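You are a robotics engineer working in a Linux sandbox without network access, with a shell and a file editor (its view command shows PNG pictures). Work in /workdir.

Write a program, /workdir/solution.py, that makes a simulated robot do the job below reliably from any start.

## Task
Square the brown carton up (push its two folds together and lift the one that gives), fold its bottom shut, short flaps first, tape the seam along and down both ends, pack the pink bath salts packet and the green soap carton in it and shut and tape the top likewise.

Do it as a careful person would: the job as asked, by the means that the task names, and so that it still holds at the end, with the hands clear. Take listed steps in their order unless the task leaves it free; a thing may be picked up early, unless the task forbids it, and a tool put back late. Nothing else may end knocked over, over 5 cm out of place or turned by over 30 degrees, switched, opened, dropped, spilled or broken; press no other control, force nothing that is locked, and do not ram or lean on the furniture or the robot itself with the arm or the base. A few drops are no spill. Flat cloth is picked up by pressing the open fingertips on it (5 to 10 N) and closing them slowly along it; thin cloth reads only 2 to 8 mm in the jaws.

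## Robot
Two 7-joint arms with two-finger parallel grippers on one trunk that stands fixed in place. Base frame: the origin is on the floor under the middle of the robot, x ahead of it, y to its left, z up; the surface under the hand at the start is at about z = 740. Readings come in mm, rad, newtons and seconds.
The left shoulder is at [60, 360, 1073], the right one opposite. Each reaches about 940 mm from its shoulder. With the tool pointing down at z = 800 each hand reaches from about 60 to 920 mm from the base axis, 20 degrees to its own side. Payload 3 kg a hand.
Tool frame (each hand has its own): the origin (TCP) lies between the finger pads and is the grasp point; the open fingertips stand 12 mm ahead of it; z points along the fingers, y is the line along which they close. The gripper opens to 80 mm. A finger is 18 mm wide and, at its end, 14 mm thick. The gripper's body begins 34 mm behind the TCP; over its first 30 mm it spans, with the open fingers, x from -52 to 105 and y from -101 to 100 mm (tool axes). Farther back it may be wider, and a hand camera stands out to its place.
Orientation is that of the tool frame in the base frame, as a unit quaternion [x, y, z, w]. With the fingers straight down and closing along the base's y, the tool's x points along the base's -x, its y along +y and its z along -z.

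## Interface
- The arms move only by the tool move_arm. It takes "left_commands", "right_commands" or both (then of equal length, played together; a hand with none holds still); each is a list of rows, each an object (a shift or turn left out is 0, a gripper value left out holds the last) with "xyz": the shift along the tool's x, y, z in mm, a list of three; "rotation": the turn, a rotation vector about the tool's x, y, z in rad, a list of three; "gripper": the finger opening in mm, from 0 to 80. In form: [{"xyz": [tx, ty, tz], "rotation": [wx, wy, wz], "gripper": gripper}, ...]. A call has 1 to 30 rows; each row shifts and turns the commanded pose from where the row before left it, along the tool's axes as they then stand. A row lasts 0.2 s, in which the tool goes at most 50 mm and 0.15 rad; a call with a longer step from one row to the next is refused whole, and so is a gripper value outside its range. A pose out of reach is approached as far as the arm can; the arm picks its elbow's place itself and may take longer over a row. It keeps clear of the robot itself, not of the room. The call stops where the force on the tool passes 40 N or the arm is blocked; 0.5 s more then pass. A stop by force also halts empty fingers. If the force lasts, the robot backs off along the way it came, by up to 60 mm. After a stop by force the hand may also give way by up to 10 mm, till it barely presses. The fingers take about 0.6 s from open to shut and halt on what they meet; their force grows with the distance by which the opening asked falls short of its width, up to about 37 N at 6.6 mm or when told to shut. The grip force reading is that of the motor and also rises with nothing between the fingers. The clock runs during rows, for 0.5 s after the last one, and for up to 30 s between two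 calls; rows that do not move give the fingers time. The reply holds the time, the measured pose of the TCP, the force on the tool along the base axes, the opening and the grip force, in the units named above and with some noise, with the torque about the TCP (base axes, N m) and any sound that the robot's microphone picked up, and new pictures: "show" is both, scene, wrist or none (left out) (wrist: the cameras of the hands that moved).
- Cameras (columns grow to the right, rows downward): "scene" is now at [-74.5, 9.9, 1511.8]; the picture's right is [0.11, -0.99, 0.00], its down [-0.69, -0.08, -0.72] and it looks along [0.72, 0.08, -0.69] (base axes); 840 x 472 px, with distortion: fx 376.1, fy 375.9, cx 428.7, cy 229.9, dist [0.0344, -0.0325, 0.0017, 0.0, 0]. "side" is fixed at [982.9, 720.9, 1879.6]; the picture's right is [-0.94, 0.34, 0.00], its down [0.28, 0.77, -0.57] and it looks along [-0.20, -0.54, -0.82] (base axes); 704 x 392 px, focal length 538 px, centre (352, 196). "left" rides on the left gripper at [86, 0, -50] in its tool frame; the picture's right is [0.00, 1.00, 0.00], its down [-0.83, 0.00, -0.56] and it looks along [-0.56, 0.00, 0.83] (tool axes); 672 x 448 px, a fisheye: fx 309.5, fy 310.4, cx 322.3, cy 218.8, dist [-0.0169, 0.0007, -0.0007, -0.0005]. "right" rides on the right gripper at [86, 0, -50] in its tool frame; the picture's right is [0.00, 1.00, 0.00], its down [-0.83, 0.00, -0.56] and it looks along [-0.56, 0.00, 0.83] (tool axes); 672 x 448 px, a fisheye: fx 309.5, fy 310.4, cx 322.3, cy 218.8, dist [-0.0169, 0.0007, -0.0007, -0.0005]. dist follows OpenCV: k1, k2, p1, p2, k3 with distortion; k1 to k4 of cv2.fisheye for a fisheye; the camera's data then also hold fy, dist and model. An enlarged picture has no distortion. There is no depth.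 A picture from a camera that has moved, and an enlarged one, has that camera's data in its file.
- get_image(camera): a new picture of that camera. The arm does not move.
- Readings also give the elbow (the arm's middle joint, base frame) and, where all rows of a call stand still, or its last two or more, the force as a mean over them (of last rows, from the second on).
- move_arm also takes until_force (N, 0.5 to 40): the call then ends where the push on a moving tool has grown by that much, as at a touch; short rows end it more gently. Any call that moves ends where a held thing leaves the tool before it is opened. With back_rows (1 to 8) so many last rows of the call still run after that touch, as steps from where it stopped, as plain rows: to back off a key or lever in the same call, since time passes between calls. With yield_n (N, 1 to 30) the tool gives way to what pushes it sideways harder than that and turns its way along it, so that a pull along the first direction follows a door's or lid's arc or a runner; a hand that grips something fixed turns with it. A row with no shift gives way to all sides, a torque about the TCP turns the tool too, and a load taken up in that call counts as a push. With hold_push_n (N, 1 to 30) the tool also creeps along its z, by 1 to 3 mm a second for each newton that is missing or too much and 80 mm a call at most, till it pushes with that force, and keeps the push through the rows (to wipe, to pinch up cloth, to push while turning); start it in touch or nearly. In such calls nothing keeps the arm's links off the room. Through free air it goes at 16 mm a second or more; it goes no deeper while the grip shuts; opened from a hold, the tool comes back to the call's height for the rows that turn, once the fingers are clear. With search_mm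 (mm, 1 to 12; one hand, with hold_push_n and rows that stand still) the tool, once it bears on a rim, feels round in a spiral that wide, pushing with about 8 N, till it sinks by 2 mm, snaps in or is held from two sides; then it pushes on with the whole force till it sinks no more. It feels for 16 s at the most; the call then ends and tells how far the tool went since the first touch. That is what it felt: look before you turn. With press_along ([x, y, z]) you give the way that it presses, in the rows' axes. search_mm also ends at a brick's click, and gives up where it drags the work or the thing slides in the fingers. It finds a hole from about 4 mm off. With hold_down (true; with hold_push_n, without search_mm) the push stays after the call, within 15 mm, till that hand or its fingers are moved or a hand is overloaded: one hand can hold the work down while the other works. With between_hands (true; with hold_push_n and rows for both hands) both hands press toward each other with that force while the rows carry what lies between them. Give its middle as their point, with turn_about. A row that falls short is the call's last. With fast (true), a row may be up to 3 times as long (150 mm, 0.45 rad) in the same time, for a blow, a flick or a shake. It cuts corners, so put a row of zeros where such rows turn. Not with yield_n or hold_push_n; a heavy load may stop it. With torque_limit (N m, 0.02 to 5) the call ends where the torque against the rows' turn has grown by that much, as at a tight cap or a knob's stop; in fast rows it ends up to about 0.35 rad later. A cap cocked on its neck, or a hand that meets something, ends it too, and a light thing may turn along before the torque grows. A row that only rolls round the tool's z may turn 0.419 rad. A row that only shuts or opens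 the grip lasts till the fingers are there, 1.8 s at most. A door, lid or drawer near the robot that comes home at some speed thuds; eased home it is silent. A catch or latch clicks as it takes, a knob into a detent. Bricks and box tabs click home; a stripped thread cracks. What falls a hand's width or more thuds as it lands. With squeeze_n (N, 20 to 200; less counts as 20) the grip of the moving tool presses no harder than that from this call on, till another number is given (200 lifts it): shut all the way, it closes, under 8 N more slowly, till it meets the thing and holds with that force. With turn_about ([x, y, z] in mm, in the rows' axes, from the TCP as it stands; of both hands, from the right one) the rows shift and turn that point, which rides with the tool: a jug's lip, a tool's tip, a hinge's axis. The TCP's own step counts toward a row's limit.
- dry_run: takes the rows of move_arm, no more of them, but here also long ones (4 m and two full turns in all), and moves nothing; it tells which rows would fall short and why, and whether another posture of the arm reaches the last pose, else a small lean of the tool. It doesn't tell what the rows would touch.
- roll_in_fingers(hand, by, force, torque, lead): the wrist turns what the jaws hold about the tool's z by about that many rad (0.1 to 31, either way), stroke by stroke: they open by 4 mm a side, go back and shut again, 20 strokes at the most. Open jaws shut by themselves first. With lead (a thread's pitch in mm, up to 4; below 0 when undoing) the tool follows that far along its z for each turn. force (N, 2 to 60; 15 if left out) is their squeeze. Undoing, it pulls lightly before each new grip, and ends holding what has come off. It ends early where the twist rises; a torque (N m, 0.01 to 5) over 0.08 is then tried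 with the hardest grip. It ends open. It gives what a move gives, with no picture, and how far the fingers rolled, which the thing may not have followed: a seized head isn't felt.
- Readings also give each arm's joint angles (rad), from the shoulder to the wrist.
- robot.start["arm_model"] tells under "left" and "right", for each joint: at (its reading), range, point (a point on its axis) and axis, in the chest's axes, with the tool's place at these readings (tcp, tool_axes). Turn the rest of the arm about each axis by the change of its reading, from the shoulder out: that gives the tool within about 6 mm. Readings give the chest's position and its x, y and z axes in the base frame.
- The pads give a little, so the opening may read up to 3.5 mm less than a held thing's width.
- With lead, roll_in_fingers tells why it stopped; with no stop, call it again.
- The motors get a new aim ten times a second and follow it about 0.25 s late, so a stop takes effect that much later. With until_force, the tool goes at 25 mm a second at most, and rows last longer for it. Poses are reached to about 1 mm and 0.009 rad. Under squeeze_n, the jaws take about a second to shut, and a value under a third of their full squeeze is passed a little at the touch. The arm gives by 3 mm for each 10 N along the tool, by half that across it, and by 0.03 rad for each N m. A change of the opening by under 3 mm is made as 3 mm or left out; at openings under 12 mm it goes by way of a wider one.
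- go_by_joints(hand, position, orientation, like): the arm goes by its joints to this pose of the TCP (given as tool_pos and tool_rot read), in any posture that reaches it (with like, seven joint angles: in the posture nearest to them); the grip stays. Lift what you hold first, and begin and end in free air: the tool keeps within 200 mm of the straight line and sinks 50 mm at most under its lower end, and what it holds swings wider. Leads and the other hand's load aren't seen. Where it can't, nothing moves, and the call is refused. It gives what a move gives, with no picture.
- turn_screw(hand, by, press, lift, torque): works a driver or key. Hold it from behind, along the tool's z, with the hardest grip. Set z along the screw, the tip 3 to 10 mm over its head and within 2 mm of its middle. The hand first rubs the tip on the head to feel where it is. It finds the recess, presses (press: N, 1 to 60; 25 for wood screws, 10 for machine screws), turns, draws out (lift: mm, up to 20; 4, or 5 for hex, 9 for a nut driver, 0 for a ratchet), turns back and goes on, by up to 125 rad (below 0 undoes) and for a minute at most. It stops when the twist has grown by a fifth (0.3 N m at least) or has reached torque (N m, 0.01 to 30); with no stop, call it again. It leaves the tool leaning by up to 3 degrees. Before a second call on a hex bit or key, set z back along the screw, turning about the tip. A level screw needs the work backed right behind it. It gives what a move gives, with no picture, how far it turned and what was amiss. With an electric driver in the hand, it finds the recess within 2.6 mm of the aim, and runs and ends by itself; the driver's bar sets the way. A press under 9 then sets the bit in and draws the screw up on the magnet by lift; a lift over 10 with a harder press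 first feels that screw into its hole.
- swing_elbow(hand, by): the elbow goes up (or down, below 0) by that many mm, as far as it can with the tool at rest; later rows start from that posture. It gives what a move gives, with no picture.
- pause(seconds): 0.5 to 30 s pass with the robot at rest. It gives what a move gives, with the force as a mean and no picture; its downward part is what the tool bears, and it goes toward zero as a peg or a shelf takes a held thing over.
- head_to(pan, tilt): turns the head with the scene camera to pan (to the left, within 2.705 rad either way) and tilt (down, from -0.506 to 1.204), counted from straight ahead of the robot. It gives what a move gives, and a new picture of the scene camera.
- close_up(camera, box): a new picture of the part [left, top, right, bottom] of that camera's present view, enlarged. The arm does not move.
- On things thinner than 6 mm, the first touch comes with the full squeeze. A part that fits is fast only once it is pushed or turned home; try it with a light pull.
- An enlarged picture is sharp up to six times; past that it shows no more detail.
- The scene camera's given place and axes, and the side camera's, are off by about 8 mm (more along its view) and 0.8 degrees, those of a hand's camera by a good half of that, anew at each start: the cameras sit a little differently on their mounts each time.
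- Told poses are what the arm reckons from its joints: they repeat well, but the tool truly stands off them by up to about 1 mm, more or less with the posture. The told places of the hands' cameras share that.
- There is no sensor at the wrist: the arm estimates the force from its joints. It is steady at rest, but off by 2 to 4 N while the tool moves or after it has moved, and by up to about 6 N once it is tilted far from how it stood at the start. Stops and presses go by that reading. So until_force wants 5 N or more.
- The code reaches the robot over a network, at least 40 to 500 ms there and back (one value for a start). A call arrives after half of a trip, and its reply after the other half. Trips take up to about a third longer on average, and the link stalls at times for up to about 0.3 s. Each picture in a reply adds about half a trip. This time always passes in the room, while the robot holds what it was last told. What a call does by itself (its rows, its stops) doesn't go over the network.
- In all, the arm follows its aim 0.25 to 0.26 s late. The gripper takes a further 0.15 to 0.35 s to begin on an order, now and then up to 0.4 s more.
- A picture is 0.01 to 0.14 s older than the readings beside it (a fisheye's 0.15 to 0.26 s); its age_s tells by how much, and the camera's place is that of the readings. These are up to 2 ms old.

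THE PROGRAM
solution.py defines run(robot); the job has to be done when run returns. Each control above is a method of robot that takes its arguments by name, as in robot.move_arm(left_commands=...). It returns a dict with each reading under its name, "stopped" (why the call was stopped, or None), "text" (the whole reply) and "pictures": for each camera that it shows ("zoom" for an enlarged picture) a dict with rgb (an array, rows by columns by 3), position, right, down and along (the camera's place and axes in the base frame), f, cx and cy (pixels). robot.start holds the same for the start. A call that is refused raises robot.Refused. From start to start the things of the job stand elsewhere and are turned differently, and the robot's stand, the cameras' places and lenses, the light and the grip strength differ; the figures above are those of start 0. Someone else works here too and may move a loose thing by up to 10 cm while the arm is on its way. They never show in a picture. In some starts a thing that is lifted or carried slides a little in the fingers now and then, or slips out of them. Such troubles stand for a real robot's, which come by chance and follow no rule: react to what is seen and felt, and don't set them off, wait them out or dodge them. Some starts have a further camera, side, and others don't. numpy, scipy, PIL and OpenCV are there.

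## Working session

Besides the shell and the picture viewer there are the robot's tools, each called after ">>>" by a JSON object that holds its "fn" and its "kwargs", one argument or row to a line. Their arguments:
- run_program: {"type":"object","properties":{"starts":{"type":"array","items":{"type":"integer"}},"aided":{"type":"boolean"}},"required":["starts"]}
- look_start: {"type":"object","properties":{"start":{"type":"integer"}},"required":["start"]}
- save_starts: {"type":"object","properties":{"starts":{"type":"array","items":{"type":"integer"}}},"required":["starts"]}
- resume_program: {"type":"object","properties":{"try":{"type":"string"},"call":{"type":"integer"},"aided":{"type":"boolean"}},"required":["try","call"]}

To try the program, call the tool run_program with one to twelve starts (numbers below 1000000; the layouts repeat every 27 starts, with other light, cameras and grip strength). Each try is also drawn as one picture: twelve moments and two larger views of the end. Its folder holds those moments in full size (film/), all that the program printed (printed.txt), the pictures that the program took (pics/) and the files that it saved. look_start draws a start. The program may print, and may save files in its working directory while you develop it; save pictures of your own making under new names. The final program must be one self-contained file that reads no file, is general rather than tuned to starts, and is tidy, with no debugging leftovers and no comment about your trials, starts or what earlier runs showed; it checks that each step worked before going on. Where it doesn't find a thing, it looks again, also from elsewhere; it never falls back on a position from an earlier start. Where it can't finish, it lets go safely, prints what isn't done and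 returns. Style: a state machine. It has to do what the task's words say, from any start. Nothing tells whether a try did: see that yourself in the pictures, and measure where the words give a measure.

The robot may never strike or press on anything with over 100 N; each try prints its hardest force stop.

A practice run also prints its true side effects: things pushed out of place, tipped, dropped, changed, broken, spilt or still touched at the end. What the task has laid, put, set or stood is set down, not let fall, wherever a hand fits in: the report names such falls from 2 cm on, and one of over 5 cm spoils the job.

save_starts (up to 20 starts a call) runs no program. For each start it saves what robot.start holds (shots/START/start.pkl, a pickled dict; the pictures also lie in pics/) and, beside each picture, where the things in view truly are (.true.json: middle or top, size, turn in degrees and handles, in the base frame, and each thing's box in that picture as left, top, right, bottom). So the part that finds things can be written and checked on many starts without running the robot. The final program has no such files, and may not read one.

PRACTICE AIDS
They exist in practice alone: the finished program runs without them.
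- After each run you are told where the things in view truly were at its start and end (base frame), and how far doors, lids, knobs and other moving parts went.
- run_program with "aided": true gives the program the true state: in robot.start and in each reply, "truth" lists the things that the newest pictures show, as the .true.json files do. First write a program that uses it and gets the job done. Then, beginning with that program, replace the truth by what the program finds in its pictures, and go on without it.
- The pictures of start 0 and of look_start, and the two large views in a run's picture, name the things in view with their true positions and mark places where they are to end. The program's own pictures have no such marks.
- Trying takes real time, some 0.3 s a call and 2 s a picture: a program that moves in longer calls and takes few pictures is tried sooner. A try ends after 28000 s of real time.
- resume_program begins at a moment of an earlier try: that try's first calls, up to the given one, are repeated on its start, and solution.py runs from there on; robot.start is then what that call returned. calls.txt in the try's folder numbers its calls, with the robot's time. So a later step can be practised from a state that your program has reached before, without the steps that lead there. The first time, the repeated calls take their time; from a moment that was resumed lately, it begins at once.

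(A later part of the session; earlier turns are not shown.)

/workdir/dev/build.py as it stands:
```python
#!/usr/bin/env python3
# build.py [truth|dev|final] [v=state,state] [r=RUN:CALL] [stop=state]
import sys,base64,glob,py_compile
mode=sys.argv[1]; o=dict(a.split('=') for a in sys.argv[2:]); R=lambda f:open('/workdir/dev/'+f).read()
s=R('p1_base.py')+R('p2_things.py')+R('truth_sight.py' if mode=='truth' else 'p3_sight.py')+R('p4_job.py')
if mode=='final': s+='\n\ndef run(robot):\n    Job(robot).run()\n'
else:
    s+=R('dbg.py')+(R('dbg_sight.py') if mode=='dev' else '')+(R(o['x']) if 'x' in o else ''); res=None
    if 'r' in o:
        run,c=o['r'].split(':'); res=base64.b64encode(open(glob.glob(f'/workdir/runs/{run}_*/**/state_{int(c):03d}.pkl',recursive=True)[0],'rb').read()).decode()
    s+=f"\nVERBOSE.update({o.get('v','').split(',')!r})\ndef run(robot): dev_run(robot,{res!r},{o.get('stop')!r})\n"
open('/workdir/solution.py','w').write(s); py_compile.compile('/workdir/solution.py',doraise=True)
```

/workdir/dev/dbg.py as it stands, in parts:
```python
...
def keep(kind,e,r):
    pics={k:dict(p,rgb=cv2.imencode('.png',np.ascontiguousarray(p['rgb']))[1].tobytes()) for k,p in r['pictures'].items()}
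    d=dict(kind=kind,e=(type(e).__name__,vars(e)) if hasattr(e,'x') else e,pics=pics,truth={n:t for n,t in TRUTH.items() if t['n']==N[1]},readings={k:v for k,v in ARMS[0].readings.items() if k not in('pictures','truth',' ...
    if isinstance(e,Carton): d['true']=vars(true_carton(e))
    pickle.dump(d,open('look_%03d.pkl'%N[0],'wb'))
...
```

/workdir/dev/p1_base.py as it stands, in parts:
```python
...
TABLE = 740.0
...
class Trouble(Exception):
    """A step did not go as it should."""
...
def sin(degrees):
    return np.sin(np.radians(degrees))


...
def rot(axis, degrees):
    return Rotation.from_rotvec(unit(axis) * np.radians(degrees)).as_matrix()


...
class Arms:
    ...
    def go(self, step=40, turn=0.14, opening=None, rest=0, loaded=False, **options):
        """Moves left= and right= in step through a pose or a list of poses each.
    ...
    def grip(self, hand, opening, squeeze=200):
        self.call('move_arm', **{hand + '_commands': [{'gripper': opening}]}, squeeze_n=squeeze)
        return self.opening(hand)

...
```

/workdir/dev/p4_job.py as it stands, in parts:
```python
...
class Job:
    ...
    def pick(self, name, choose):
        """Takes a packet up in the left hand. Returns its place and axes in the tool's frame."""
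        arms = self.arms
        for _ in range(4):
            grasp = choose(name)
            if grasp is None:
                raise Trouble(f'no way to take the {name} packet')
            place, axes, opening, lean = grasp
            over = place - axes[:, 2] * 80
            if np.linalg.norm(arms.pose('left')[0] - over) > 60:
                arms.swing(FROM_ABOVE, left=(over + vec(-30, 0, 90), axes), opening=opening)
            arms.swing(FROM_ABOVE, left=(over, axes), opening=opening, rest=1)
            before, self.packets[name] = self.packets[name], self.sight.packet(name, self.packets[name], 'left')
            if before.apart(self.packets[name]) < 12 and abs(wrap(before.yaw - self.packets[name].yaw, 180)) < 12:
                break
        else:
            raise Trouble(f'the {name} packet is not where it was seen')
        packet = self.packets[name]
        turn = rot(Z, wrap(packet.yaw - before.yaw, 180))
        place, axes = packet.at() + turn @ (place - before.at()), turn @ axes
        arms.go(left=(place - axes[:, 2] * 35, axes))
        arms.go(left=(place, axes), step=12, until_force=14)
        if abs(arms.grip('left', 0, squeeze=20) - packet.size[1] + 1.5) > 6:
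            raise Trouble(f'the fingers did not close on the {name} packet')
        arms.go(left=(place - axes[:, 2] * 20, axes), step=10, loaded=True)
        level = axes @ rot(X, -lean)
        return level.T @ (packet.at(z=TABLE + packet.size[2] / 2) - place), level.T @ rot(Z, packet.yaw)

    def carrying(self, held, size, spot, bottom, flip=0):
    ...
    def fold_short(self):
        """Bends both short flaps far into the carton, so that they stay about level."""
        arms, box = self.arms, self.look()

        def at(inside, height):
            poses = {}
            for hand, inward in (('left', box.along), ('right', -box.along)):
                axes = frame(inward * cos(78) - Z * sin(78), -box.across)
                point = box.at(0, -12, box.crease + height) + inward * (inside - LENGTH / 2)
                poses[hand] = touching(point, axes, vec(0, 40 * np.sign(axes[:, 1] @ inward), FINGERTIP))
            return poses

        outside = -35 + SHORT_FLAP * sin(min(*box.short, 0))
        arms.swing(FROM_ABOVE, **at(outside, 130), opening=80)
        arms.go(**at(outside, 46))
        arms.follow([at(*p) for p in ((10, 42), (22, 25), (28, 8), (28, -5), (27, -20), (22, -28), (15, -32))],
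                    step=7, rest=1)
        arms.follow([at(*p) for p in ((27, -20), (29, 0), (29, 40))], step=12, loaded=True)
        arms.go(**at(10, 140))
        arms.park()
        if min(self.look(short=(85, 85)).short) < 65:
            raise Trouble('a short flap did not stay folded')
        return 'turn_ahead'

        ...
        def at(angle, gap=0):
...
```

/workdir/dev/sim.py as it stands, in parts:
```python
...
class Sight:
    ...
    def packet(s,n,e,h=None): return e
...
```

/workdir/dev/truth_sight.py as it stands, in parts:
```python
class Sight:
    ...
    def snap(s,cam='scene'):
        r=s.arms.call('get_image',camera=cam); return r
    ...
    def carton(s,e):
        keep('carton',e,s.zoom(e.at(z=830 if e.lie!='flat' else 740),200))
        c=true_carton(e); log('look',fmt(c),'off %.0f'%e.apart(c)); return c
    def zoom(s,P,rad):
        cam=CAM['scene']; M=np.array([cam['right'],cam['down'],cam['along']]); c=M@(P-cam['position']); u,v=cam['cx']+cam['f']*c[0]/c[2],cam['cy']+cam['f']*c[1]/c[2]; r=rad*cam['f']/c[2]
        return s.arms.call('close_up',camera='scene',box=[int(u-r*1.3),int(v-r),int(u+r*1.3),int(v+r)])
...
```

```bash
cd /workdir/dev; cat sim.py; cat mont.py; ls ../runs | tail -8; ls ../runs/038_start2 | head -40; cat ../runs/038_start2/printed.txt | tail -60
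```

```text
# kinematic dry run of the truth-mode program: checks code paths and reach only
import sys,pickle,json,os,numpy as np
from scipy.spatial.transform import Rotation as Rot
os.chdir('/tmp'); G={'__name__':'__main__'}; exec(open('/workdir/solution.py').read(),G)
class Fake:
    class Refused(Exception): pass
    def __init__(s,n):
        S=pickle.load(open(f'/workdir/shots/{n}/start.pkl','rb')); s.start=S; s.r={k:v for k,v in S.items() if k!='pictures'}; s.T={}; s.n=0; s.worst={}
        for c in S['pictures']:
            j=json.load(open(f'/workdir/shots/{n}/pics/000_{c}.true.json'))
            for t in (j if isinstance(j,list) else j.get('things',j.get('truth'))): s.T[t['name']]=t
        s.K={h:G['Kinematics'](S['arm_model'][h],np.array(S['chest position']),np.eye(3)) for h in('left','right')}
    def move_arm(s,**a):
        s.n+=1; rows=0
        for h in('left','right'):
            if h+'_commands' not in a: continue
            p=np.array(s.r[h+'_tool_pos']); R=Rot.from_quat(s.r[h+'_tool_rot']).as_matrix(); q=np.array(s.r[h+'_joint angles']); C=a[h+'_commands']; rows=len(C)
            for i,row in enumerate(C):
                assert np.linalg.norm(row.get('xyz',0))<=50 and np.linalg.norm(row.get('rotation',0))<=.15
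                p=p+R@np.array(row.get('xyz',[0,0,0])); R=R@Rot.from_rotvec(row.get('rotation',[0,0,0])).as_matrix()
                if 'gripper' in row: s.r[h+'_opening']=row['gripper'] or {'take_gun':22,'pack':52,'clear_space':52}.get(G['STATE'][0],3)
                if i%4==3 or i==len(C)-1:
                    q2=s.K[h].inverse((p,R),q); m=s.K[h].margin(q2); k=(G['STATE'][0],h)
                    if m<s.worst.get(k,(9,))[0]: s.worst[k]=(m,s.n,p.round(),None if q2 is None else int(np.minimum(q2-s.K[h].low,s.K[h].high-q2).argmin()+1))
                    if q2 is not None: q=q2
            s.r[h+'_tool_pos']=p; s.r[h+'_tool_rot']=Rot.from_matrix(R).as_quat(); s.r[h+'_joint angles']=q
        s.r['time']+=0.2*rows+0.7
        return dict(s.r,stopped=None,text='')
class Sight:
    def __init__(s,arms): s.arms=arms
    def survey(s):
        T=s.arms.robot.T; t=T.get('brown carton')
        if t: c=np.array(t['centre'])+G['heading'](t['yaw'])*75; yaw=t['yaw']
        else:
            a,b=(np.array(T['brown carton '+n]['centre']) for n in('left wall','back wall')); yaw=G['bearing'](b-a); c=b-G['heading'](yaw)*75
        pk={n:next(G['Packet'](*t['centre'][:2],t['yaw'],G['PACKETS'][n]) for k,t in T.items() if k.startswith(n)) for n in G['PACKETS']}
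        g=T.get('red tape gun',{'centre':c+[40,-330,0],'yaw':10}); return G['Carton'](c[0],c[1],yaw),pk,G['Gun'](*g['centre'][:2],g['yaw']),G['Room'](min(c[0]-160,555),max(c[0]+220,830),g['centre'][1]+1000)
    def carton(s,e): return e
    def packet(s,n,e,h=None): return e
    def gun(s,e,h=None): return e
    def gun_in_hand(s,e): return e
    def __getattr__(s,n): return lambda *a,**k:True
G['Sight']=Sight
import io,contextlib
for n in map(int,sys.argv[1:]):
    f=Fake(n); o=io.StringIO()
    with contextlib.redirect_stdout(o): G['run'](f)
    t=o.getvalue(); print(n,'calls',f.n,'t%.0f'%f.r['time'],'moved',t.count('clear_space')-1,t[t.find('TROUBLE'):].strip() if 'TROUBLE' in t else '',*['| %s %s %.2f #%d %s j%s'%(*k,*v) for k,v in f.worst.items() if v[0]<0.12])
import sys,cv2,numpy as np
# mont.py out cols width files...
out,cols,w=sys.argv[1],int(sys.argv[2]),int(sys.argv[3])
ims=[]
for f in sys.argv[4:]:
    im=cv2.imread(f); im=cv2.resize(im,(w,int(im.shape[0]*w/im.shape[1])),interpolation=cv2.INTER_AREA if w<im.shape[1] else cv2.INTER_CUBIC)
    cv2.putText(im,f.split('/')[-1][:-4],(3,14),0,0.5,(0,0,255),1); ims.append(im)
rows=[]
for i in range(0,len(ims),cols):
    r=ims[i:i+cols]; h=max(x.shape[0] for x in r)
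    r=[np.pad(x,((0,h-x.shape[0]),(0,0),(0,0))) for x in r]+[np.zeros((h,w,3),np.uint8)]*(cols-len(r))
    rows.append(np.hstack(r))
cv2.imwrite(out,np.vstack(rows))
031_start2
032_start2
033_start2
034_start2
035_start2
036_start2
037_start2
038_start2
calls.txt
film
film.png
look_006.pkl
look_016.pkl
look_019.pkl
look_027.pkl
look_028.pkl
look_031.pkl
look_039.pkl
look_040.pkl
look_043.pkl
pics
printed.txt
solution.py
state_000.pkl
state_003.pkl
state_016.pkl
state_022.pkl
state_028.pkl
state_034.pkl
state_040.pkl
survey #0 t0 clear_space #3 t5 clear_space #16 t28 clear_space: the fingers did not close on the pink packet
recover #22 t47 clear_space #28 t60 clear_space: the fingers did not close on the pink packet
recover #34 t80 clear_space #40 t94 clear_space: the fingers did not close on the pink packet
TROUBLE the fingers did not close on the pink packet #46 [ 0.1  1.5  0.5  0.8 -1.2  0.2 -3. ] [-0.2 -0.5 -0.3  2.5 -0.2  1.2 -0.4]
```

```bash
cd /workdir/runs/038_start2; ls film pics; cat calls.txt | head -50 | cut -c1-200
```

```text
film:
00_0s.png
01_5s.png
02_19s.png
03_25s.png
04_46s.png
05_60s.png
06_61s.png
07_78s.png
08_94s.png
09_94s.png
10_105s.png
11_113s.png

pics:
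000_left.json
000_left.png
000_right.json
000_right.png
000_scene.json
000_scene.png
000_side.json
000_side.png
002_scene.json
002_scene.png
003_scene.json
003_scene.png
007_left.json
007_left.png
019_left.json
019_left.png
023_left.json
023_left.png
034_scene.json
034_scene.png
035_scene.json
035_scene.png
039_left.json
039_left.png
050_scene.json
050_scene.png
051_scene.json
051_scene.png
055_left.json
055_left.png
1 3.5 s move_arm
2 4.9 s head_to
3 5.5 s get_image
4 10.4 s move_arm
5 12.5 s move_arm
6 12.8 s get_image
7 14.2 s move_arm
8 16.5 s move_arm
9 18.5 s move_arm
10 19.8 s move_arm
11 21.2 s move_arm
12 23.1 s move_arm
13 25.1 s move_arm
14 26.6 s move_arm
15 28.1 s move_arm
16 28.6 s get_image
17 39.3 s move_arm
18 41.3 s move_arm
19 41.7 s get_image
20 43.3 s move_arm
21 45.5 s move_arm
22 47.3 s move_arm
23 48.5 s move_arm
24 51.7 s move_arm
25 56.0 s move_arm
26 60.0 s move_arm
27 60.4 s get_image
28 61.0 s get_image
29 71.9 s move_arm
30 73.9 s move_arm
31 74.3 s get_image
32 75.8 s move_arm
33 78.0 s move_arm
34 79.7 s move_arm
35 81.2 s move_arm
36 85.2 s move_arm
37 89.4 s move_arm
38 93.5 s move_arm
39 93.9 s get_image
40 94.5 s get_image
41 105.2 s move_arm
42 107.3 s move_arm
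43 107.6 s get_image
44 109.0 s move_arm
45 111.3 s move_arm
46 113.0 s move_arm
```

View /workdir/runs/038_start2/film.png

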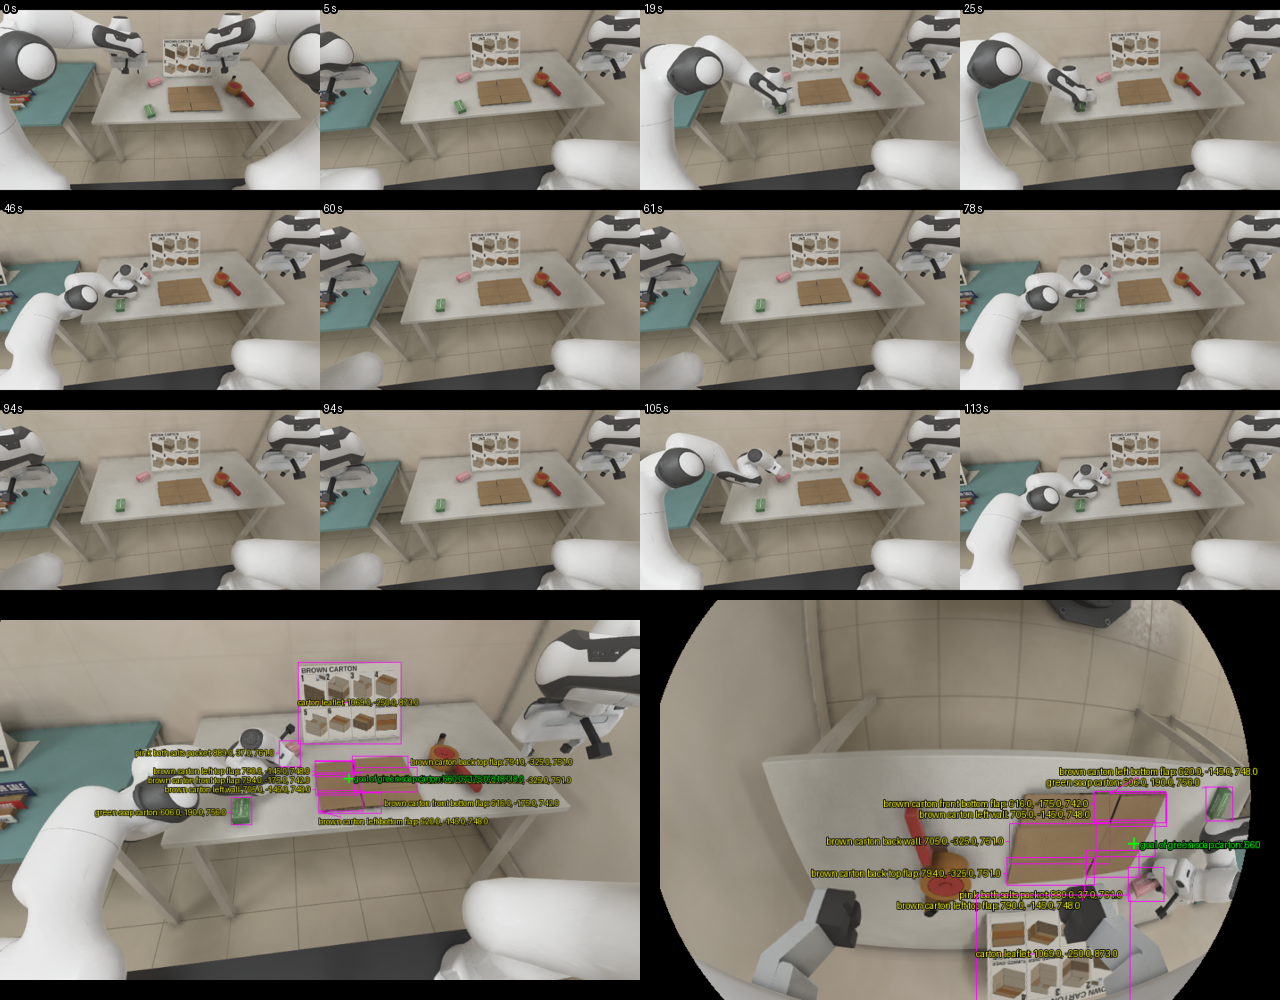

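```bash
cd /workdir/dev; python3 - <<'E'
s=open('p4_job.py').read()
s=s.replace("""        if abs(arms.grip('left', 0, squeeze=20) - packet.size[1] + 1.5) > 6:
            raise Trouble(f'the fingers did not close on the {name} packet')
        arms.go(left=(place - axes[:, 2] * 20, axes), step=10, loaded=True)
        level = axes @ rot(X, -lean)
        return level.T @ (packet.at(z=TABLE + packet.size[2] / 2) - place), level.T @ rot(Z, packet.yaw)
""","""        width = arms.grip('left', 0, squeeze=20)
        if not -8 < width - packet.size[1] < 4 + 35 * sin(abs(lean)):
            raise Trouble(f'the fingers did not close on the {name} packet (opening {width:.0f})')
        arms.go(left=(place - axes[:, 2] * 20, axes), step=10, loaded=True)
        return axes.T @ (packet.at(z=TABLE + packet.size[2] / 2) - place), axes.T @ rot(Z, packet.yaw)
""")
open('p4_job.py','w').write(s)
E
./build.py truth v=clear_space,place_flat,square; python3 sim.py 2 7
```

```text
2 calls 204 t541 moved 2 
7 calls 154 t380 moved 2 TROUBLE the left hand cannot reach its aim #358 [ 0.2  0.8 -0.   1.   0.1  1.4  0.2] [-0.  -0.6 -0.5  2.5 -0.3  1.2 -0.3]
```

>>> {"fn": "run_program", "kwargs": {
  "starts": [2],
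  "aided": true
}}

```text
start 2: the program ran to its end; ended at 199 s after 78 calls; force stops 1, the hardest at 44 N; side effects: carton back bottom is still touched; carton front bottom is still touched; picture: runs/039_start2/film.png
truly, at the start (base frame, mm): brown carton middle [705.0, -175.0, 742.0], turned -90.0 degrees; pink bath salts packet middle [881.0, 32.0, 761.0], turned -58.0 degrees; brown carton inside top [660.0, -175.0, 818.0], turned -90.0 degrees; green soap carton middle [578.0, 64.0, 756.0], turned 20.0 degrees; brown carton back bottom flap middle [616.0, -325.0, 751.0], turned to 0.0 degrees (shut 90.0, open 0.0); brown carton right bottom flap middle [620.0, -355.0, 744.0], turned to -0.0 degrees (shut 90.0, open 0.0); brown carton back wall middle [705.0, -325.0, 751.0], turned to 178.0 degrees (shut 90.0, open 0.0); brown carton front bottom flap middle [616.0, -175.0, 742.0], turned to 0.0 degrees (shut 90.0, open 0.0); brown carton back top flap middle [794.0, -325.0, 751.0], turned to 0.0 degrees (shut 90.0, open 0.0); brown carton left bottom flap middle [620.0, -145.0, 748.0], turned to 0.0 degrees (shut 90.0, open 0.0); brown carton left wall middle [705.0, -145.0, 748.0], turned to 2.0 degrees (shut 90.0, open 0.0); brown carton front top flap middle [794.0, -175.0, 742.0], turned to 0.0 degrees (shut 90.0, open 0.0); brown carton left top flap middle [790.0, -145.0, 748.0], turned to 0.0 degrees (shut 90.0, open 0.0); red tape gun middle [744.0, -586.0, 769.0], turned 10.0 degrees
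truly, at the end (base frame, mm): brown carton middle [660.0, -197.0, 866.0], turned -20.0 degrees; pink bath salts packet middle [753.0, 199.0, 761.0], turned 10.0 degrees; brown carton inside top [686.0, -125.0, 911.0], turned -20.0 degrees; green soap carton middle [606.0, 191.0, 756.0], turned 0.0 degrees; brown carton front bottom flap middle [662.0, -190.0, 955.0], turned to 11.4 degrees (shut 90.0, open 0.0); brown carton back bottom flap middle [710.0, -59.0, 955.0], turned to 11.2 degrees (shut 90.0, open 0.0); brown carton back wall middle [712.0, -52.0, 866.0], turned to 90.1 degrees (shut 90.0, open 0.0); brown carton left bottom flap middle [621.0, -101.0, 922.0], turned to 76.5 degrees (shut 90.0, open 0.0); brown carton right bottom flap middle [751.0, -148.0, 921.0], turned to 78.4 degrees (shut 90.0, open 0.0); brown carton left wall middle [586.0, -88.0, 866.0], turned to 89.9 degrees (shut 90.0, open 0.0); brown carton right wall middle [787.0, -161.0, 866.0], turned to 89.9 degrees (shut 90.0, open 0.0); brown carton front top flap middle [660.0, -197.0, 778.0], turned to -1.1 degrees (shut 90.0, open 0.0); brown carton back top flap middle [712.0, -54.0, 778.0], turned to 2.5 degrees (shut 90.0, open 0.0); brown carton left top flap middle [586.0, -88.0, 782.0], turned to 0.0 degrees (shut 90.0, open 0.0); brown carton right top flap middle [787.0, -161.0, 782.0], turned to -0.0 degrees (shut 90.0, open 0.0); carton leaflet middle [1069.0, -250.0, 873.0], turned -90.0 degrees
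truly, parts that move: brown carton back bottom flap turns from 90 (shut) to 0 (open) degrees: 0 at the start, 0 to 11.6 on the way, 11.2 at the end; brown carton right bottom flap turns from 90 (shut) to 0 (open) degrees: -0 at the start, -0 to 148.7 on the way, 78.4 at the end; brown carton back wall turns from 90 (shut) to 0 (open) degrees: 178 at the start, 45 to 178 on the way, 90.1 at the end; brown carton front bottom flap turns from 90 (shut) to 0 (open) degrees: 0 at the start, 0 to 11.4 on the way, 11.4 at the end; brown carton back top flap turns from 90 (shut) to 0 (open) degrees: 0 at the start, -0.1 to 2.5 on the way, 2.5 at the end; brown carton left bottom flap turns from 90 (shut) to 0 (open) degrees: 0 at the start, 0 to 145.2 on the way, 76.5 at the end; brown carton left wall turns from 90 (shut) to 0 (open) degrees: 2 at the start, 2 to 135.1 on the way, 89.9 at the end; brown carton front top flap turns from 90 (shut) to 0 (open) degrees: 0 at the start, -1.1 to 1.2 on the way, -1.1 at the end
 #10 L578,64,788 F0,-0,-2 o54
   #11 L562,72,833 F1,-0,-3 o54
   #12 L605,189,828 F0,-0,-0 o54
   #13 L605,191,770 F2,0,-1 o54
   #14 L605,191,770 F1,0,-0 o72
   #15 L606,192,880 F1,-0,-0 o72
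 clear_space #16 t26
   #17 L788,69,924 F0,0,-3 o69
   #18 L819,70,834 F2,2,-2 o69
   #20 L848,57,803 F0,-1,-1 o69
   #21 L871,48,778 F-0,-1,-0 o69
   #22 L872,48,779 F0,-0,2 o60
   #23 L858,53,792 F0,-1,-4 o55
   #24 L844,61,836 F-1,-1,-4 o54
   #25 L733,191,838 F0,-1,-3 o54
   #26 L732,190,786 F-4,2,13 o54
   #27 L732,190,786 F-1,-0,-0 o70
   #28 L732,190,889 F1,-2,-2 o70
 clear_space #29 t58
 place_flat #29 t58
   #30 L399,427,1100 F1,-3,-1 o70
   look 705,-250 y-90.0 flat c90 L0,0 S0,0 off 0
   #32 R704,-286,870 F-1,-2,1 o80
   #33 R705,-285,777 F-2,-2,-1 o80
   #34 R706,-285,765 F-4,-2,11 o80
   #35 R692,-238,765 F-1,-8,12 o80
   #36 R690,-235,878 F2,-1,0 o80
   #37 R400,-559,1102 F2,-1,-2 o80
 place_flat #37 t79
   look 692,-202 y-90.0 flat c90 L0,0 S0,0 off 3
 square #38 t79
   #39 L693,-0,904 F0,-0,-0 o50 R692,-406,901 F-2,-1,-1 o50
   #40 L692,-2,772 F0,-0,-1 o50 R692,-403,773 F-0,1,-1 o50
   #41 L692,-1,753 F0,-0,-1 o50 R692,-403,753 F-1,-0,0 o50
   #42 L693,-14,752 F1,12,2 o50 R693,-392,753 F-2,-13,-1 o50
   #43 L693,-12,753 F1,6,-1 o50 R692,-390,779 F-1,-9,-2 o50
   #44 L693,-12,753 F2,7,-0 o50 R692,-389,785 F-1,-10,-3 o50
   #45 L693,-11,753 F1,7,0 o50 R692,-387,795 F-2,-10,-3 o50
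   #46 L692,-7,755 F-1,3,5 o50 R693,-265,905 F-4,-4,-1 o50
   #47 L697,-83,922 F-2,28,4 o50 R694,-256,899 F0,-29,-6 o50
   #48 L692,-10,757 F1,2,0 o50 R693,-239,906 F-1,-1,-1 o50
   #49 L692,80,986 F0,0,-1 o50 R693,-329,1036 F-2,2,-3 o50
   #50 L400,430,1100 F0,-1,-0 o50 R400,-560,1100 F-0,-3,-0 o50
   look 690,-158 y-90.0 lying c90 L0,0 S0,0 off 16
 stand_up #51 t120 fold_short #59 t146   look 630,-125 y-90.0 down c90 L0,0 S0,0 off 0
   look 630,-124 y-90.0 down c90 L0,0 S85,85 off 1
 turn_ahead #67 t166 fold_long #74 t189   look 678,-125 y-20.0 down c90 L0,0 S85,85 off 2
   #78 L712,-46,970 F1,5,1 o40 R657,-203,967 F-2,-7,4 o40
 fold_long: the arm was stopped: stopped in row 11 (right hand): the force on the tool passed its limit at 44 N (the readings are from after the stop); the commanded pose is now the measured one
TROUBLE the arm was stopped: stopped in row 11 (right hand): the force on the tool passed its limit at 44 N (the readings are from after the stop); the commanded pose is now the measured one #78 [0.1 0.9 0.4 1.2 0.8 1.2 1.2] [ 0.2  0.3 -0.1  2.1  1.5  0.9  0.9]
```

```bash
cd /workdir/runs/039_start2; ls *.pkl; python3 - <<'E'
import pickle,glob
for f in sorted(glob.glob('look_0[5-9]*.pkl')):
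    d=pickle.load(open(f,'rb')); print(f,{n[13:]:(t.get('now'),t.get('centre')) for n,t in d['truth'].items() if 'bottom flap' in n}, list(d['truth']))
E
ls film pics; cat /workdir/dev/e8.py /workdir/dev/e12.py
```

```text
look_006.pkl
look_016.pkl
look_019.pkl
look_029.pkl
look_031.pkl
look_038.pkl
look_051.pkl
look_060.pkl
look_067.pkl
look_075.pkl
state_000.pkl
state_003.pkl
state_016.pkl
state_029.pkl
state_037.pkl
state_038.pkl
state_051.pkl
state_059.pkl
state_067.pkl
state_074.pkl
look_051.pkl {} ['brown carton', 'pink bath salts packet', 'brown carton inside', 'green soap carton']
look_060.pkl {'right bottom flap': (0.0, [630.0, -232.0, 951.0])} ['brown carton', 'pink bath salts packet', 'brown carton inside', 'green soap carton', 'brown carton right bottom flap']
look_067.pkl {} ['brown carton', 'pink bath salts packet', 'brown carton inside', 'green soap carton']
look_075.pkl {} ['brown carton', 'pink bath salts packet', 'brown carton inside', 'green soap carton']
film:
00_0s.png
01_5s.png
02_24s.png
03_43s.png
04_64s.png
05_75s.png
06_96s.png
07_107s.png
08_134s.png
09_151s.png
10_180s.png
11_199s.png

pics:
000_left.json
000_left.png
000_right.json
000_right.png
000_scene.json
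000_scene.png
000_side.json
000_side.png
002_scene.json
002_scene.png
003_scene.json
003_scene.png
007_left.json
007_left.png
019_left.json
019_left.png
023_left.json
023_left.png
036_left.json
036_left.png
039_zoom.json
039_zoom.png
048_zoom.json
048_zoom.png
067_zoom.json
067_zoom.png
079_zoom.json
079_zoom.png
088_zoom.json
088_zoom.png
098_zoom.json
098_zoom.png
def run(robot):
    b=Bot(robot); b.note(robot.pause(seconds=0.5))
    CAM0['scene']={a:v for a,v in b.pic('scene').items() if a!='rgb'}
    C=V(616,-199.5,916.5); ex=rot(Z,-89)@X; ew=np.cross(Z,ex)
    def st(k):
        b.show(k,''); b.zoom_at('scene',C,170); b.state()
    def P(i,z,pitch=78,op=80):
        o={}
        for h,s in(('left',1),('right',-1)):
            inw=ex*s; R=frame(inw*np.cos(np.radians(pitch))-Z*np.sin(np.radians(pitch)),x=-ew)
            k=V(0,op/2*np.sign((R@Y)@inw),12)
            o[h]=(C-inw*105-ew*12+inw*i+Z*z-R@k,R)
        return o
    def path(pts,**kw):
        w=[P(*a) for a in pts]; b.go(left=[x['left'] for x in w],right=[x['right'] for x in w],step=6,hold=2,**kw)
    b.go(**P(0,70,50,0),grip={'left':80,'right':80})
    path([(30,40)]); 
    path([(30,0),(27,-20)]); st('a')
    robot.pause(seconds=15)
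    path([(30,0),(30,35)]); st('after 15s')
    path([(30,0),(27,-20),(22,-28)]); st('b')
    path([(15,-32)]); st('c')
    path([(27,-20),(30,0),(30,35)]); st('back')
    robot.pause(seconds=15); st('15s')
def run(robot):
    b=Bot(robot); b.note(robot.pause(seconds=0.5))
    CAM0['scene']={a:v for a,v in b.pic('scene').items() if a!='rgb'}
    C=V(616,-199.5,916.5); ex=rot(Z,-89)@X; ew=np.cross(Z,ex)
    def st(k):
        b.show(k,''); b.zoom_at('scene',C,170); b.state()
    b.go(left=(b.pose('left')[0]+Z*100+Y*100,None),right=(b.pose('right')[0]+Z*100,None))
    # pinch near long flap
    p=C-ew*76.75+Z*62; R=frame(-Z,x=ex)
    b.swing(right=(p+Z*70,R,None),left=(V(550,200,1100),DOWN,None),grip={'right':50}); print(b.q('right'))
    b.go(right=(p,R),step=15); b.grip(right=0,squeeze_n=20); st('pinch')
    C2=V(660,-200,916.5)
    way=[(C+(C2-C)*max(0,2*f-1)+rot(Z,70*f)@(p-C),rot(Z,70*f)@R) for f in np.linspace(0,1,9)[1:]]
    b.go(right=way,step=10,turn=0.08,hold=2); C=C2; st('yawed')
    b.grip(right=50,squeeze_n=200); b.go(right=(b.pose('right')[0]+Z*80,None)); st('free')
    c,ex=boxpose(b); C=V(c[0],c[1],920); d=np.cross(Z,ex); print(C,ex)
    corners=[V(-9,0,9),V(-6,0,12),V(6,0,12)]
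    def P(al,gap=0,r=45):
        return {h:flap_pose(C-inw*75,inw,pitched(inw,30),al,r,corners,gap) for h,inw in(('left',-d),('right',d))}
    w=P(0,40); 
    b.swing(left=(w['left'][0]+Z*80,w['left'][1],[0.1,0.9,0.3,1.7,1.8,1.2,0.2]),right=(w['right'][0]+Z*80,w['right'][1],[-0.2,0.8,0,1.9,1.4,1.7,0.2]),grip={'left':40,'right':40})
    b.go(**w); b.go(**P(0,5),step=10); st('ready')
    for als in((15,30,45),(60,75,88),(93,)):
        w=[P(a) for a in als]; b.go(left=[x['left'] for x in w],right=[x['right'] for x in w],step=6,hold=2); st(als[-1])
    w=[P(a) for a in (70,50,30)]+[P(30,40)]; b.go(left=[x['left'] for x in w],right=[x['right'] for x in w],step=10,hold=2); st('back')
```

View /workdir/runs/039_start2/film.png

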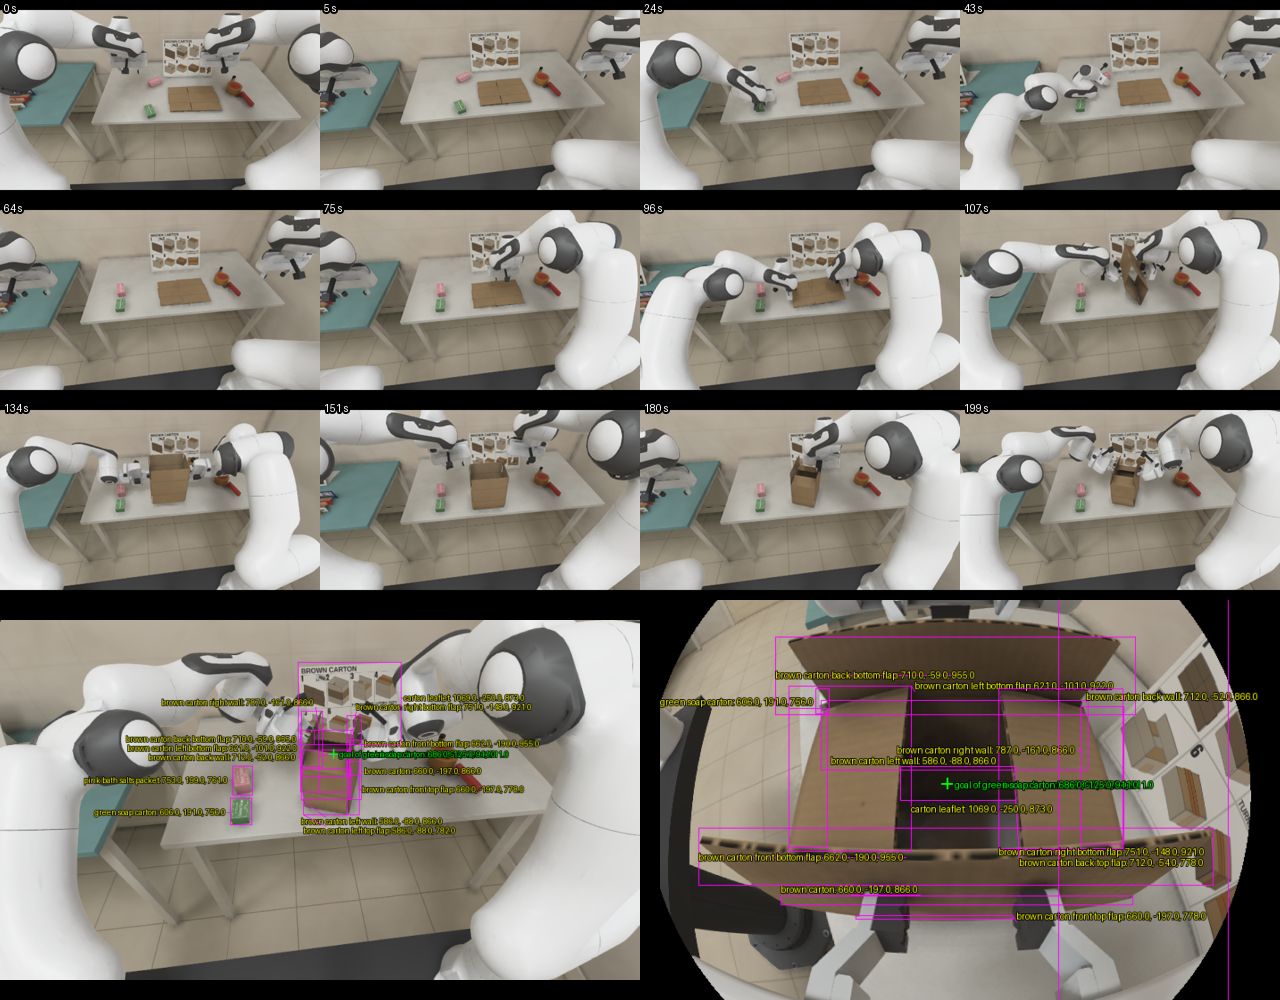

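```bash
cd /workdir/dev; python3 - <<'E'
s=open('truth_sight.py').read()
s=s.replace("""        keep('carton',e,s.zoom(e.at(z=830 if e.lie!='flat' else 740),200))
""","""        r=s.zoom(e.at(z=830 if e.lie!='flat' else 740),200); r2=s.snap(); r['pictures'].update(r2['pictures']); keep('carton',e,r)
""")
open('truth_sight.py','w').write(s)
s=open('p4_job.py').read()
s=s.replace("""(27, -20), (22, -28), (15, -32))],
                    step=7, rest=1)""","""(27, -20), (22, -28), (16, -33), (11, -35))],
                    step=7, rest=8)""")
open('p4_job.py','w').write(s)
E
./build.py truth v=fold_short,fold_long,tape r=039:59
```

```text
(no output)
```

>>> {"fn": "resume_program", "kwargs": {
  "try": "039_start2",
  "call": 59,
  "aided": true
}}

```text
start 2: the program ran to its end; ended at 287 s after 55 calls; force stops 1, the hardest at 44 N; side effects: carton back bottom is still touched; tape gun is still touched; picture: runs/040_start2/film.png
truly, at the start (base frame, mm): brown carton middle [705.0, -175.0, 742.0], turned -90.0 degrees; pink bath salts packet middle [881.0, 32.0, 761.0], turned -58.0 degrees; brown carton inside top [660.0, -175.0, 818.0], turned -90.0 degrees; green soap carton middle [578.0, 64.0, 756.0], turned 20.0 degrees; brown carton back bottom flap middle [616.0, -325.0, 751.0], turned to 0.0 degrees (shut 90.0, open 0.0); brown carton right bottom flap middle [620.0, -355.0, 744.0], turned to -0.0 degrees (shut 90.0, open 0.0); brown carton back wall middle [705.0, -325.0, 751.0], turned to 178.0 degrees (shut 90.0, open 0.0); brown carton front bottom flap middle [616.0, -175.0, 742.0], turned to 0.0 degrees (shut 90.0, open 0.0); brown carton back top flap middle [794.0, -325.0, 751.0], turned to 0.0 degrees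 (shut 90.0, open 0.0); brown carton left bottom flap middle [620.0, -145.0, 748.0], turned to 0.0 degrees (shut 90.0, open 0.0); brown carton left wall middle [705.0, -145.0, 748.0], turned to 2.0 degrees (shut 90.0, open 0.0); brown carton front top flap middle [794.0, -175.0, 742.0], turned to 0.0 degrees (shut 90.0, open 0.0); brown carton left top flap middle [790.0, -145.0, 748.0], turned to 0.0 degrees (shut 90.0, open 0.0); red tape gun middle [744.0, -586.0, 769.0], turned 10.0 degrees
truly, at the end (base frame, mm): brown carton middle [651.0, -186.0, 866.0], turned -20.0 degrees; pink bath salts packet middle [753.0, 199.0, 761.0], turned 10.0 degrees; brown carton inside top [677.0, -114.0, 911.0], turned -20.0 degrees; green soap carton middle [606.0, 191.0, 756.0], turned 0.0 degrees; brown carton right bottom flap middle [741.0, -137.0, 913.0], turned to 91.0 degrees (shut 90.0, open 0.0); brown carton back bottom flap middle [690.0, -77.0, 917.0], turned to 90.4 degrees (shut 90.0, open 0.0); red tape gun middle [530.0, -55.0, 1025.0], turned -18.0 degrees; brown carton front bottom flap middle [664.0, -150.0, 917.0], turned to 90.3 degrees (shut 90.0, open 0.0); brown carton right wall middle [777.0, -149.0, 866.0], turned to 89.8 degrees (shut 90.0, open 0.0); brown carton back wall middle [703.0, -41.0, 866.0], turned to 90.2 degrees (shut 90.0, open 0.0); brown carton left bottom flap middle [612.0, -91.0, 913.0], turned to 90.8 degrees (shut 90.0, open 0.0); brown carton right top flap middle [777.0, -150.0, 782.0], turned to -0.0 degrees (shut 90.0, open 0.0); brown carton back top flap middle [702.0, -43.0, 778.0], turned to 2.7 degrees (shut 90.0, open 0.0); brown carton left wall middle [576.0, -78.0, 866.0], turned to 89.8 degrees (shut 90.0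, open 0.0); brown carton front top flap middle [651.0, -187.0, 778.0], turned to -1.2 degrees (shut 90.0, open 0.0); brown carton left top flap middle [576.0, -78.0, 781.0], turned to 0.0 degrees (shut 90.0, open 0.0)
truly, parts that move: brown carton back bottom flap turns from 90 (shut) to 0 (open) degrees: 0 at the start, 0 to 90.4 on the way, 90.4 at the end; brown carton right bottom flap turns from 90 (shut) to 0 (open) degrees: -0 at the start, -0 to 162 on the way, 91 at the end; brown carton back wall turns from 90 (shut) to 0 (open) degrees: 178 at the start, 45 to 178 on the way, 90.2 at the end; brown carton front bottom flap turns from 90 (shut) to 0 (open) degrees: 0 at the start, 0 to 90.4 on the way, 90.3 at the end; brown carton back top flap turns from 90 (shut) to 0 (open) degrees: 0 at the start, 0 to 2.9 on the way, 2.7 at the end; brown carton left bottom flap turns from 90 (shut) to 0 (open) degrees: 0 at the start, 0 to 153.2 on the way, 90.8 at the end; brown carton left wall turns from 90 (shut) to 0 (open) degrees: 2 at the start, 2 to 135.1 on the way, 89.8 at the end; brown carton front top flap turns from 90 (shut) to 0 (open) degrees: 0 at the start, -1.2 to 1.1 on the way, -1.2 at the end
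fold_short #60 t147
   look 630,-125 y-90.0 down c90 L0,0 S0,0 off 0
   #63 L618,57,1051 F1,-0,0 o80 R617,-306,1049 F-2,-2,-0 o80
   #64 L617,56,966 F2,0,2 o80 R617,-307,968 F-1,-2,2 o80
   #65 L618,-8,912 F-0,-4,7 o80 R619,-242,912 F-0,2,7 o80
   #66 L617,9,886 F2,-6,4 o80 R619,-259,885 F-1,3,4 o80
   #67 L618,-7,960 F1,-1,-0 o80 R619,-242,959 F0,-2,-3 o80
   #68 L618,12,1060 F0,-1,-2 o80 R617,-262,1060 F-3,-2,-1 o80
   #69 L400,430,1102 F2,-1,-1 o80 R400,-560,1100 F0,-0,-2 o80
   look 630,-123 y-90.0 down c90 L0,0 S85,85 off 2
 turn_ahead #71 t169 fold_long #78 t193
   look 680,-125 y-20.0 down c90 L0,0 S85,85 off 0
   #81 L729,9,1073 F-1,0,0 o40 R633,-258,1072 F-0,-3,3 o40
   #82 L721,-15,964 F1,2,0 o40 R640,-235,963 F-0,-3,2 o40
   #83 L692,-94,935 F1,1,7 o40 R668,-157,936 F2,-4,10 o40
   #84 L715,-31,985 F-0,-2,1 o40 R646,-219,985 F1,-2,0 o40
   #85 L715,-31,1094 F1,-0,1 o40 R645,-218,1094 F0,-5,0 o40
   #86 L400,430,1098 F2,-1,-2 o40 R401,-561,1100 F-0,-2,-2 o40
   look 685,-118 y-20.0 down c90 L47,47 S85,85 off 9
 take_gun #88 t214 tape #96 t228
   #97 R748,-372,1140 F1,-4,-1 o22
   look 687,-119 y-20.0 down c88 L43,44 S88,90 off 2
   #101 L663,-110,1061 F-1,-0,-1 o56
   #102 L664,-110,988 F1,-1,0 o56
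   #103 L663,-110,937 F1,-2,8 o55
   #104 R851,-175,1048 F0,-4,0 o22
   #105 R830,-167,1048 F3,-5,1 o22
   #106 R782,-149,1113 F2,-4,8 o22
   #107 L696,90,1050 F-1,-1,-2 o56
   #108 R589,-79,1089 F3,-3,6 o23
   #109 R432,-23,976 F1,-2,3 o22
   #110 L732,-124,987 F0,2,-0 o40
   #111 L732,-124,946 F0,-2,0 o40
   #112 L733,-125,933 F-4,1,10 o40
   #113 R423,-19,934 F-1,-2,12 o30
   #114 R485,-38,1025 F-0,-3,7 o34
 tape: the arm was stopped: stopped in row 12 (right hand): the force on the tool passed its limit at 44 N (the readings are from after the stop); the commanded pose is now the measured one
TROUBLE the arm was stopped: stopped in row 12 (right hand): the force on the tool passed its limit at 44 N (the readings are from after the stop); the commanded pose is now the measured one #114 [0.2 1.1 0.6 1.  0.1 0.9 1.8] [ 0.1 -0.   0.3  2.6  2.2  1.2 -0.3]
```

```bash
cd /workdir/runs/040_start2; ls film; cat /workdir/dev/e18.py /workdir/dev/e19.py; python3 ../../dev/mont.py /tmp/m.png 2 800 film/1[01]*.png film/09* film/08*
```

```text
00_0s.png
01_21s.png
02_49s.png
03_70s.png
04_91s.png
05_107s.png
06_141s.png
07_169s.png
08_193s.png
09_215s.png
10_250s.png
11_287s.png
def run(robot):
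    b=Bot(robot); b.note(robot.pause(seconds=0.5))
    for k in('scene','side'): CAM0[k]={a:v for a,v in b.pic(k).items() if a!='rgb'}
    C=V(690,-192,920); t=-rot(Z,-12)@X; d=np.cross(t,Z)
    b.go(left=(b.pose('left')[0]+Z*30+d*100,None),right=(b.pose('right')[0]+Z*50-Y*330+X*60,None),step=20)
    b.zoom_at('scene',C+t*30-Z*20,130); b.zoom_at('side',C,130); b.state()
    b.swing(left=(C-t*130+d*170+Z*30,pitched(-d,0),None)); b.zoom_at('left',C-t*100-Z*20,80); b.pic('left')
def run(robot):
    b=Bot(robot); b.note(robot.pause(seconds=0.5))
    for k in('scene','side'): CAM0[k]={a:v for a,v in b.pic(k).items() if a!='rgb'}
    C=V(668,-188,920); t=-rot(Z,-17)@X; d=np.cross(t,Z)
    G=lambda s,z,e:gunpose(C+t*s+Z*z,t,e)
    for e,pen in ((55,1),(55,4),(62,2),(62,5),(70,2),(70,5),(80,3)):
        a=np.radians(e); s=108.3+max(12,-11*np.cos(a)+25*np.sin(a))-pen
        b.go(right=G(s+15,-55,e),step=15,turn=0.1)
        b.go(right=G(s,-55,e),step=4,turn=0.05,hold=3); b.show((e,pen),''); print(texts(b),end=' ')
        b.go(right=G(s+30,-55,e),step=8,hold=2)
        b.zoom_at('left',C+t*125-Z*40,45); p=V(*b.truth['brown carton inside']['top']); print(p); C[:2]=p[:2]
```

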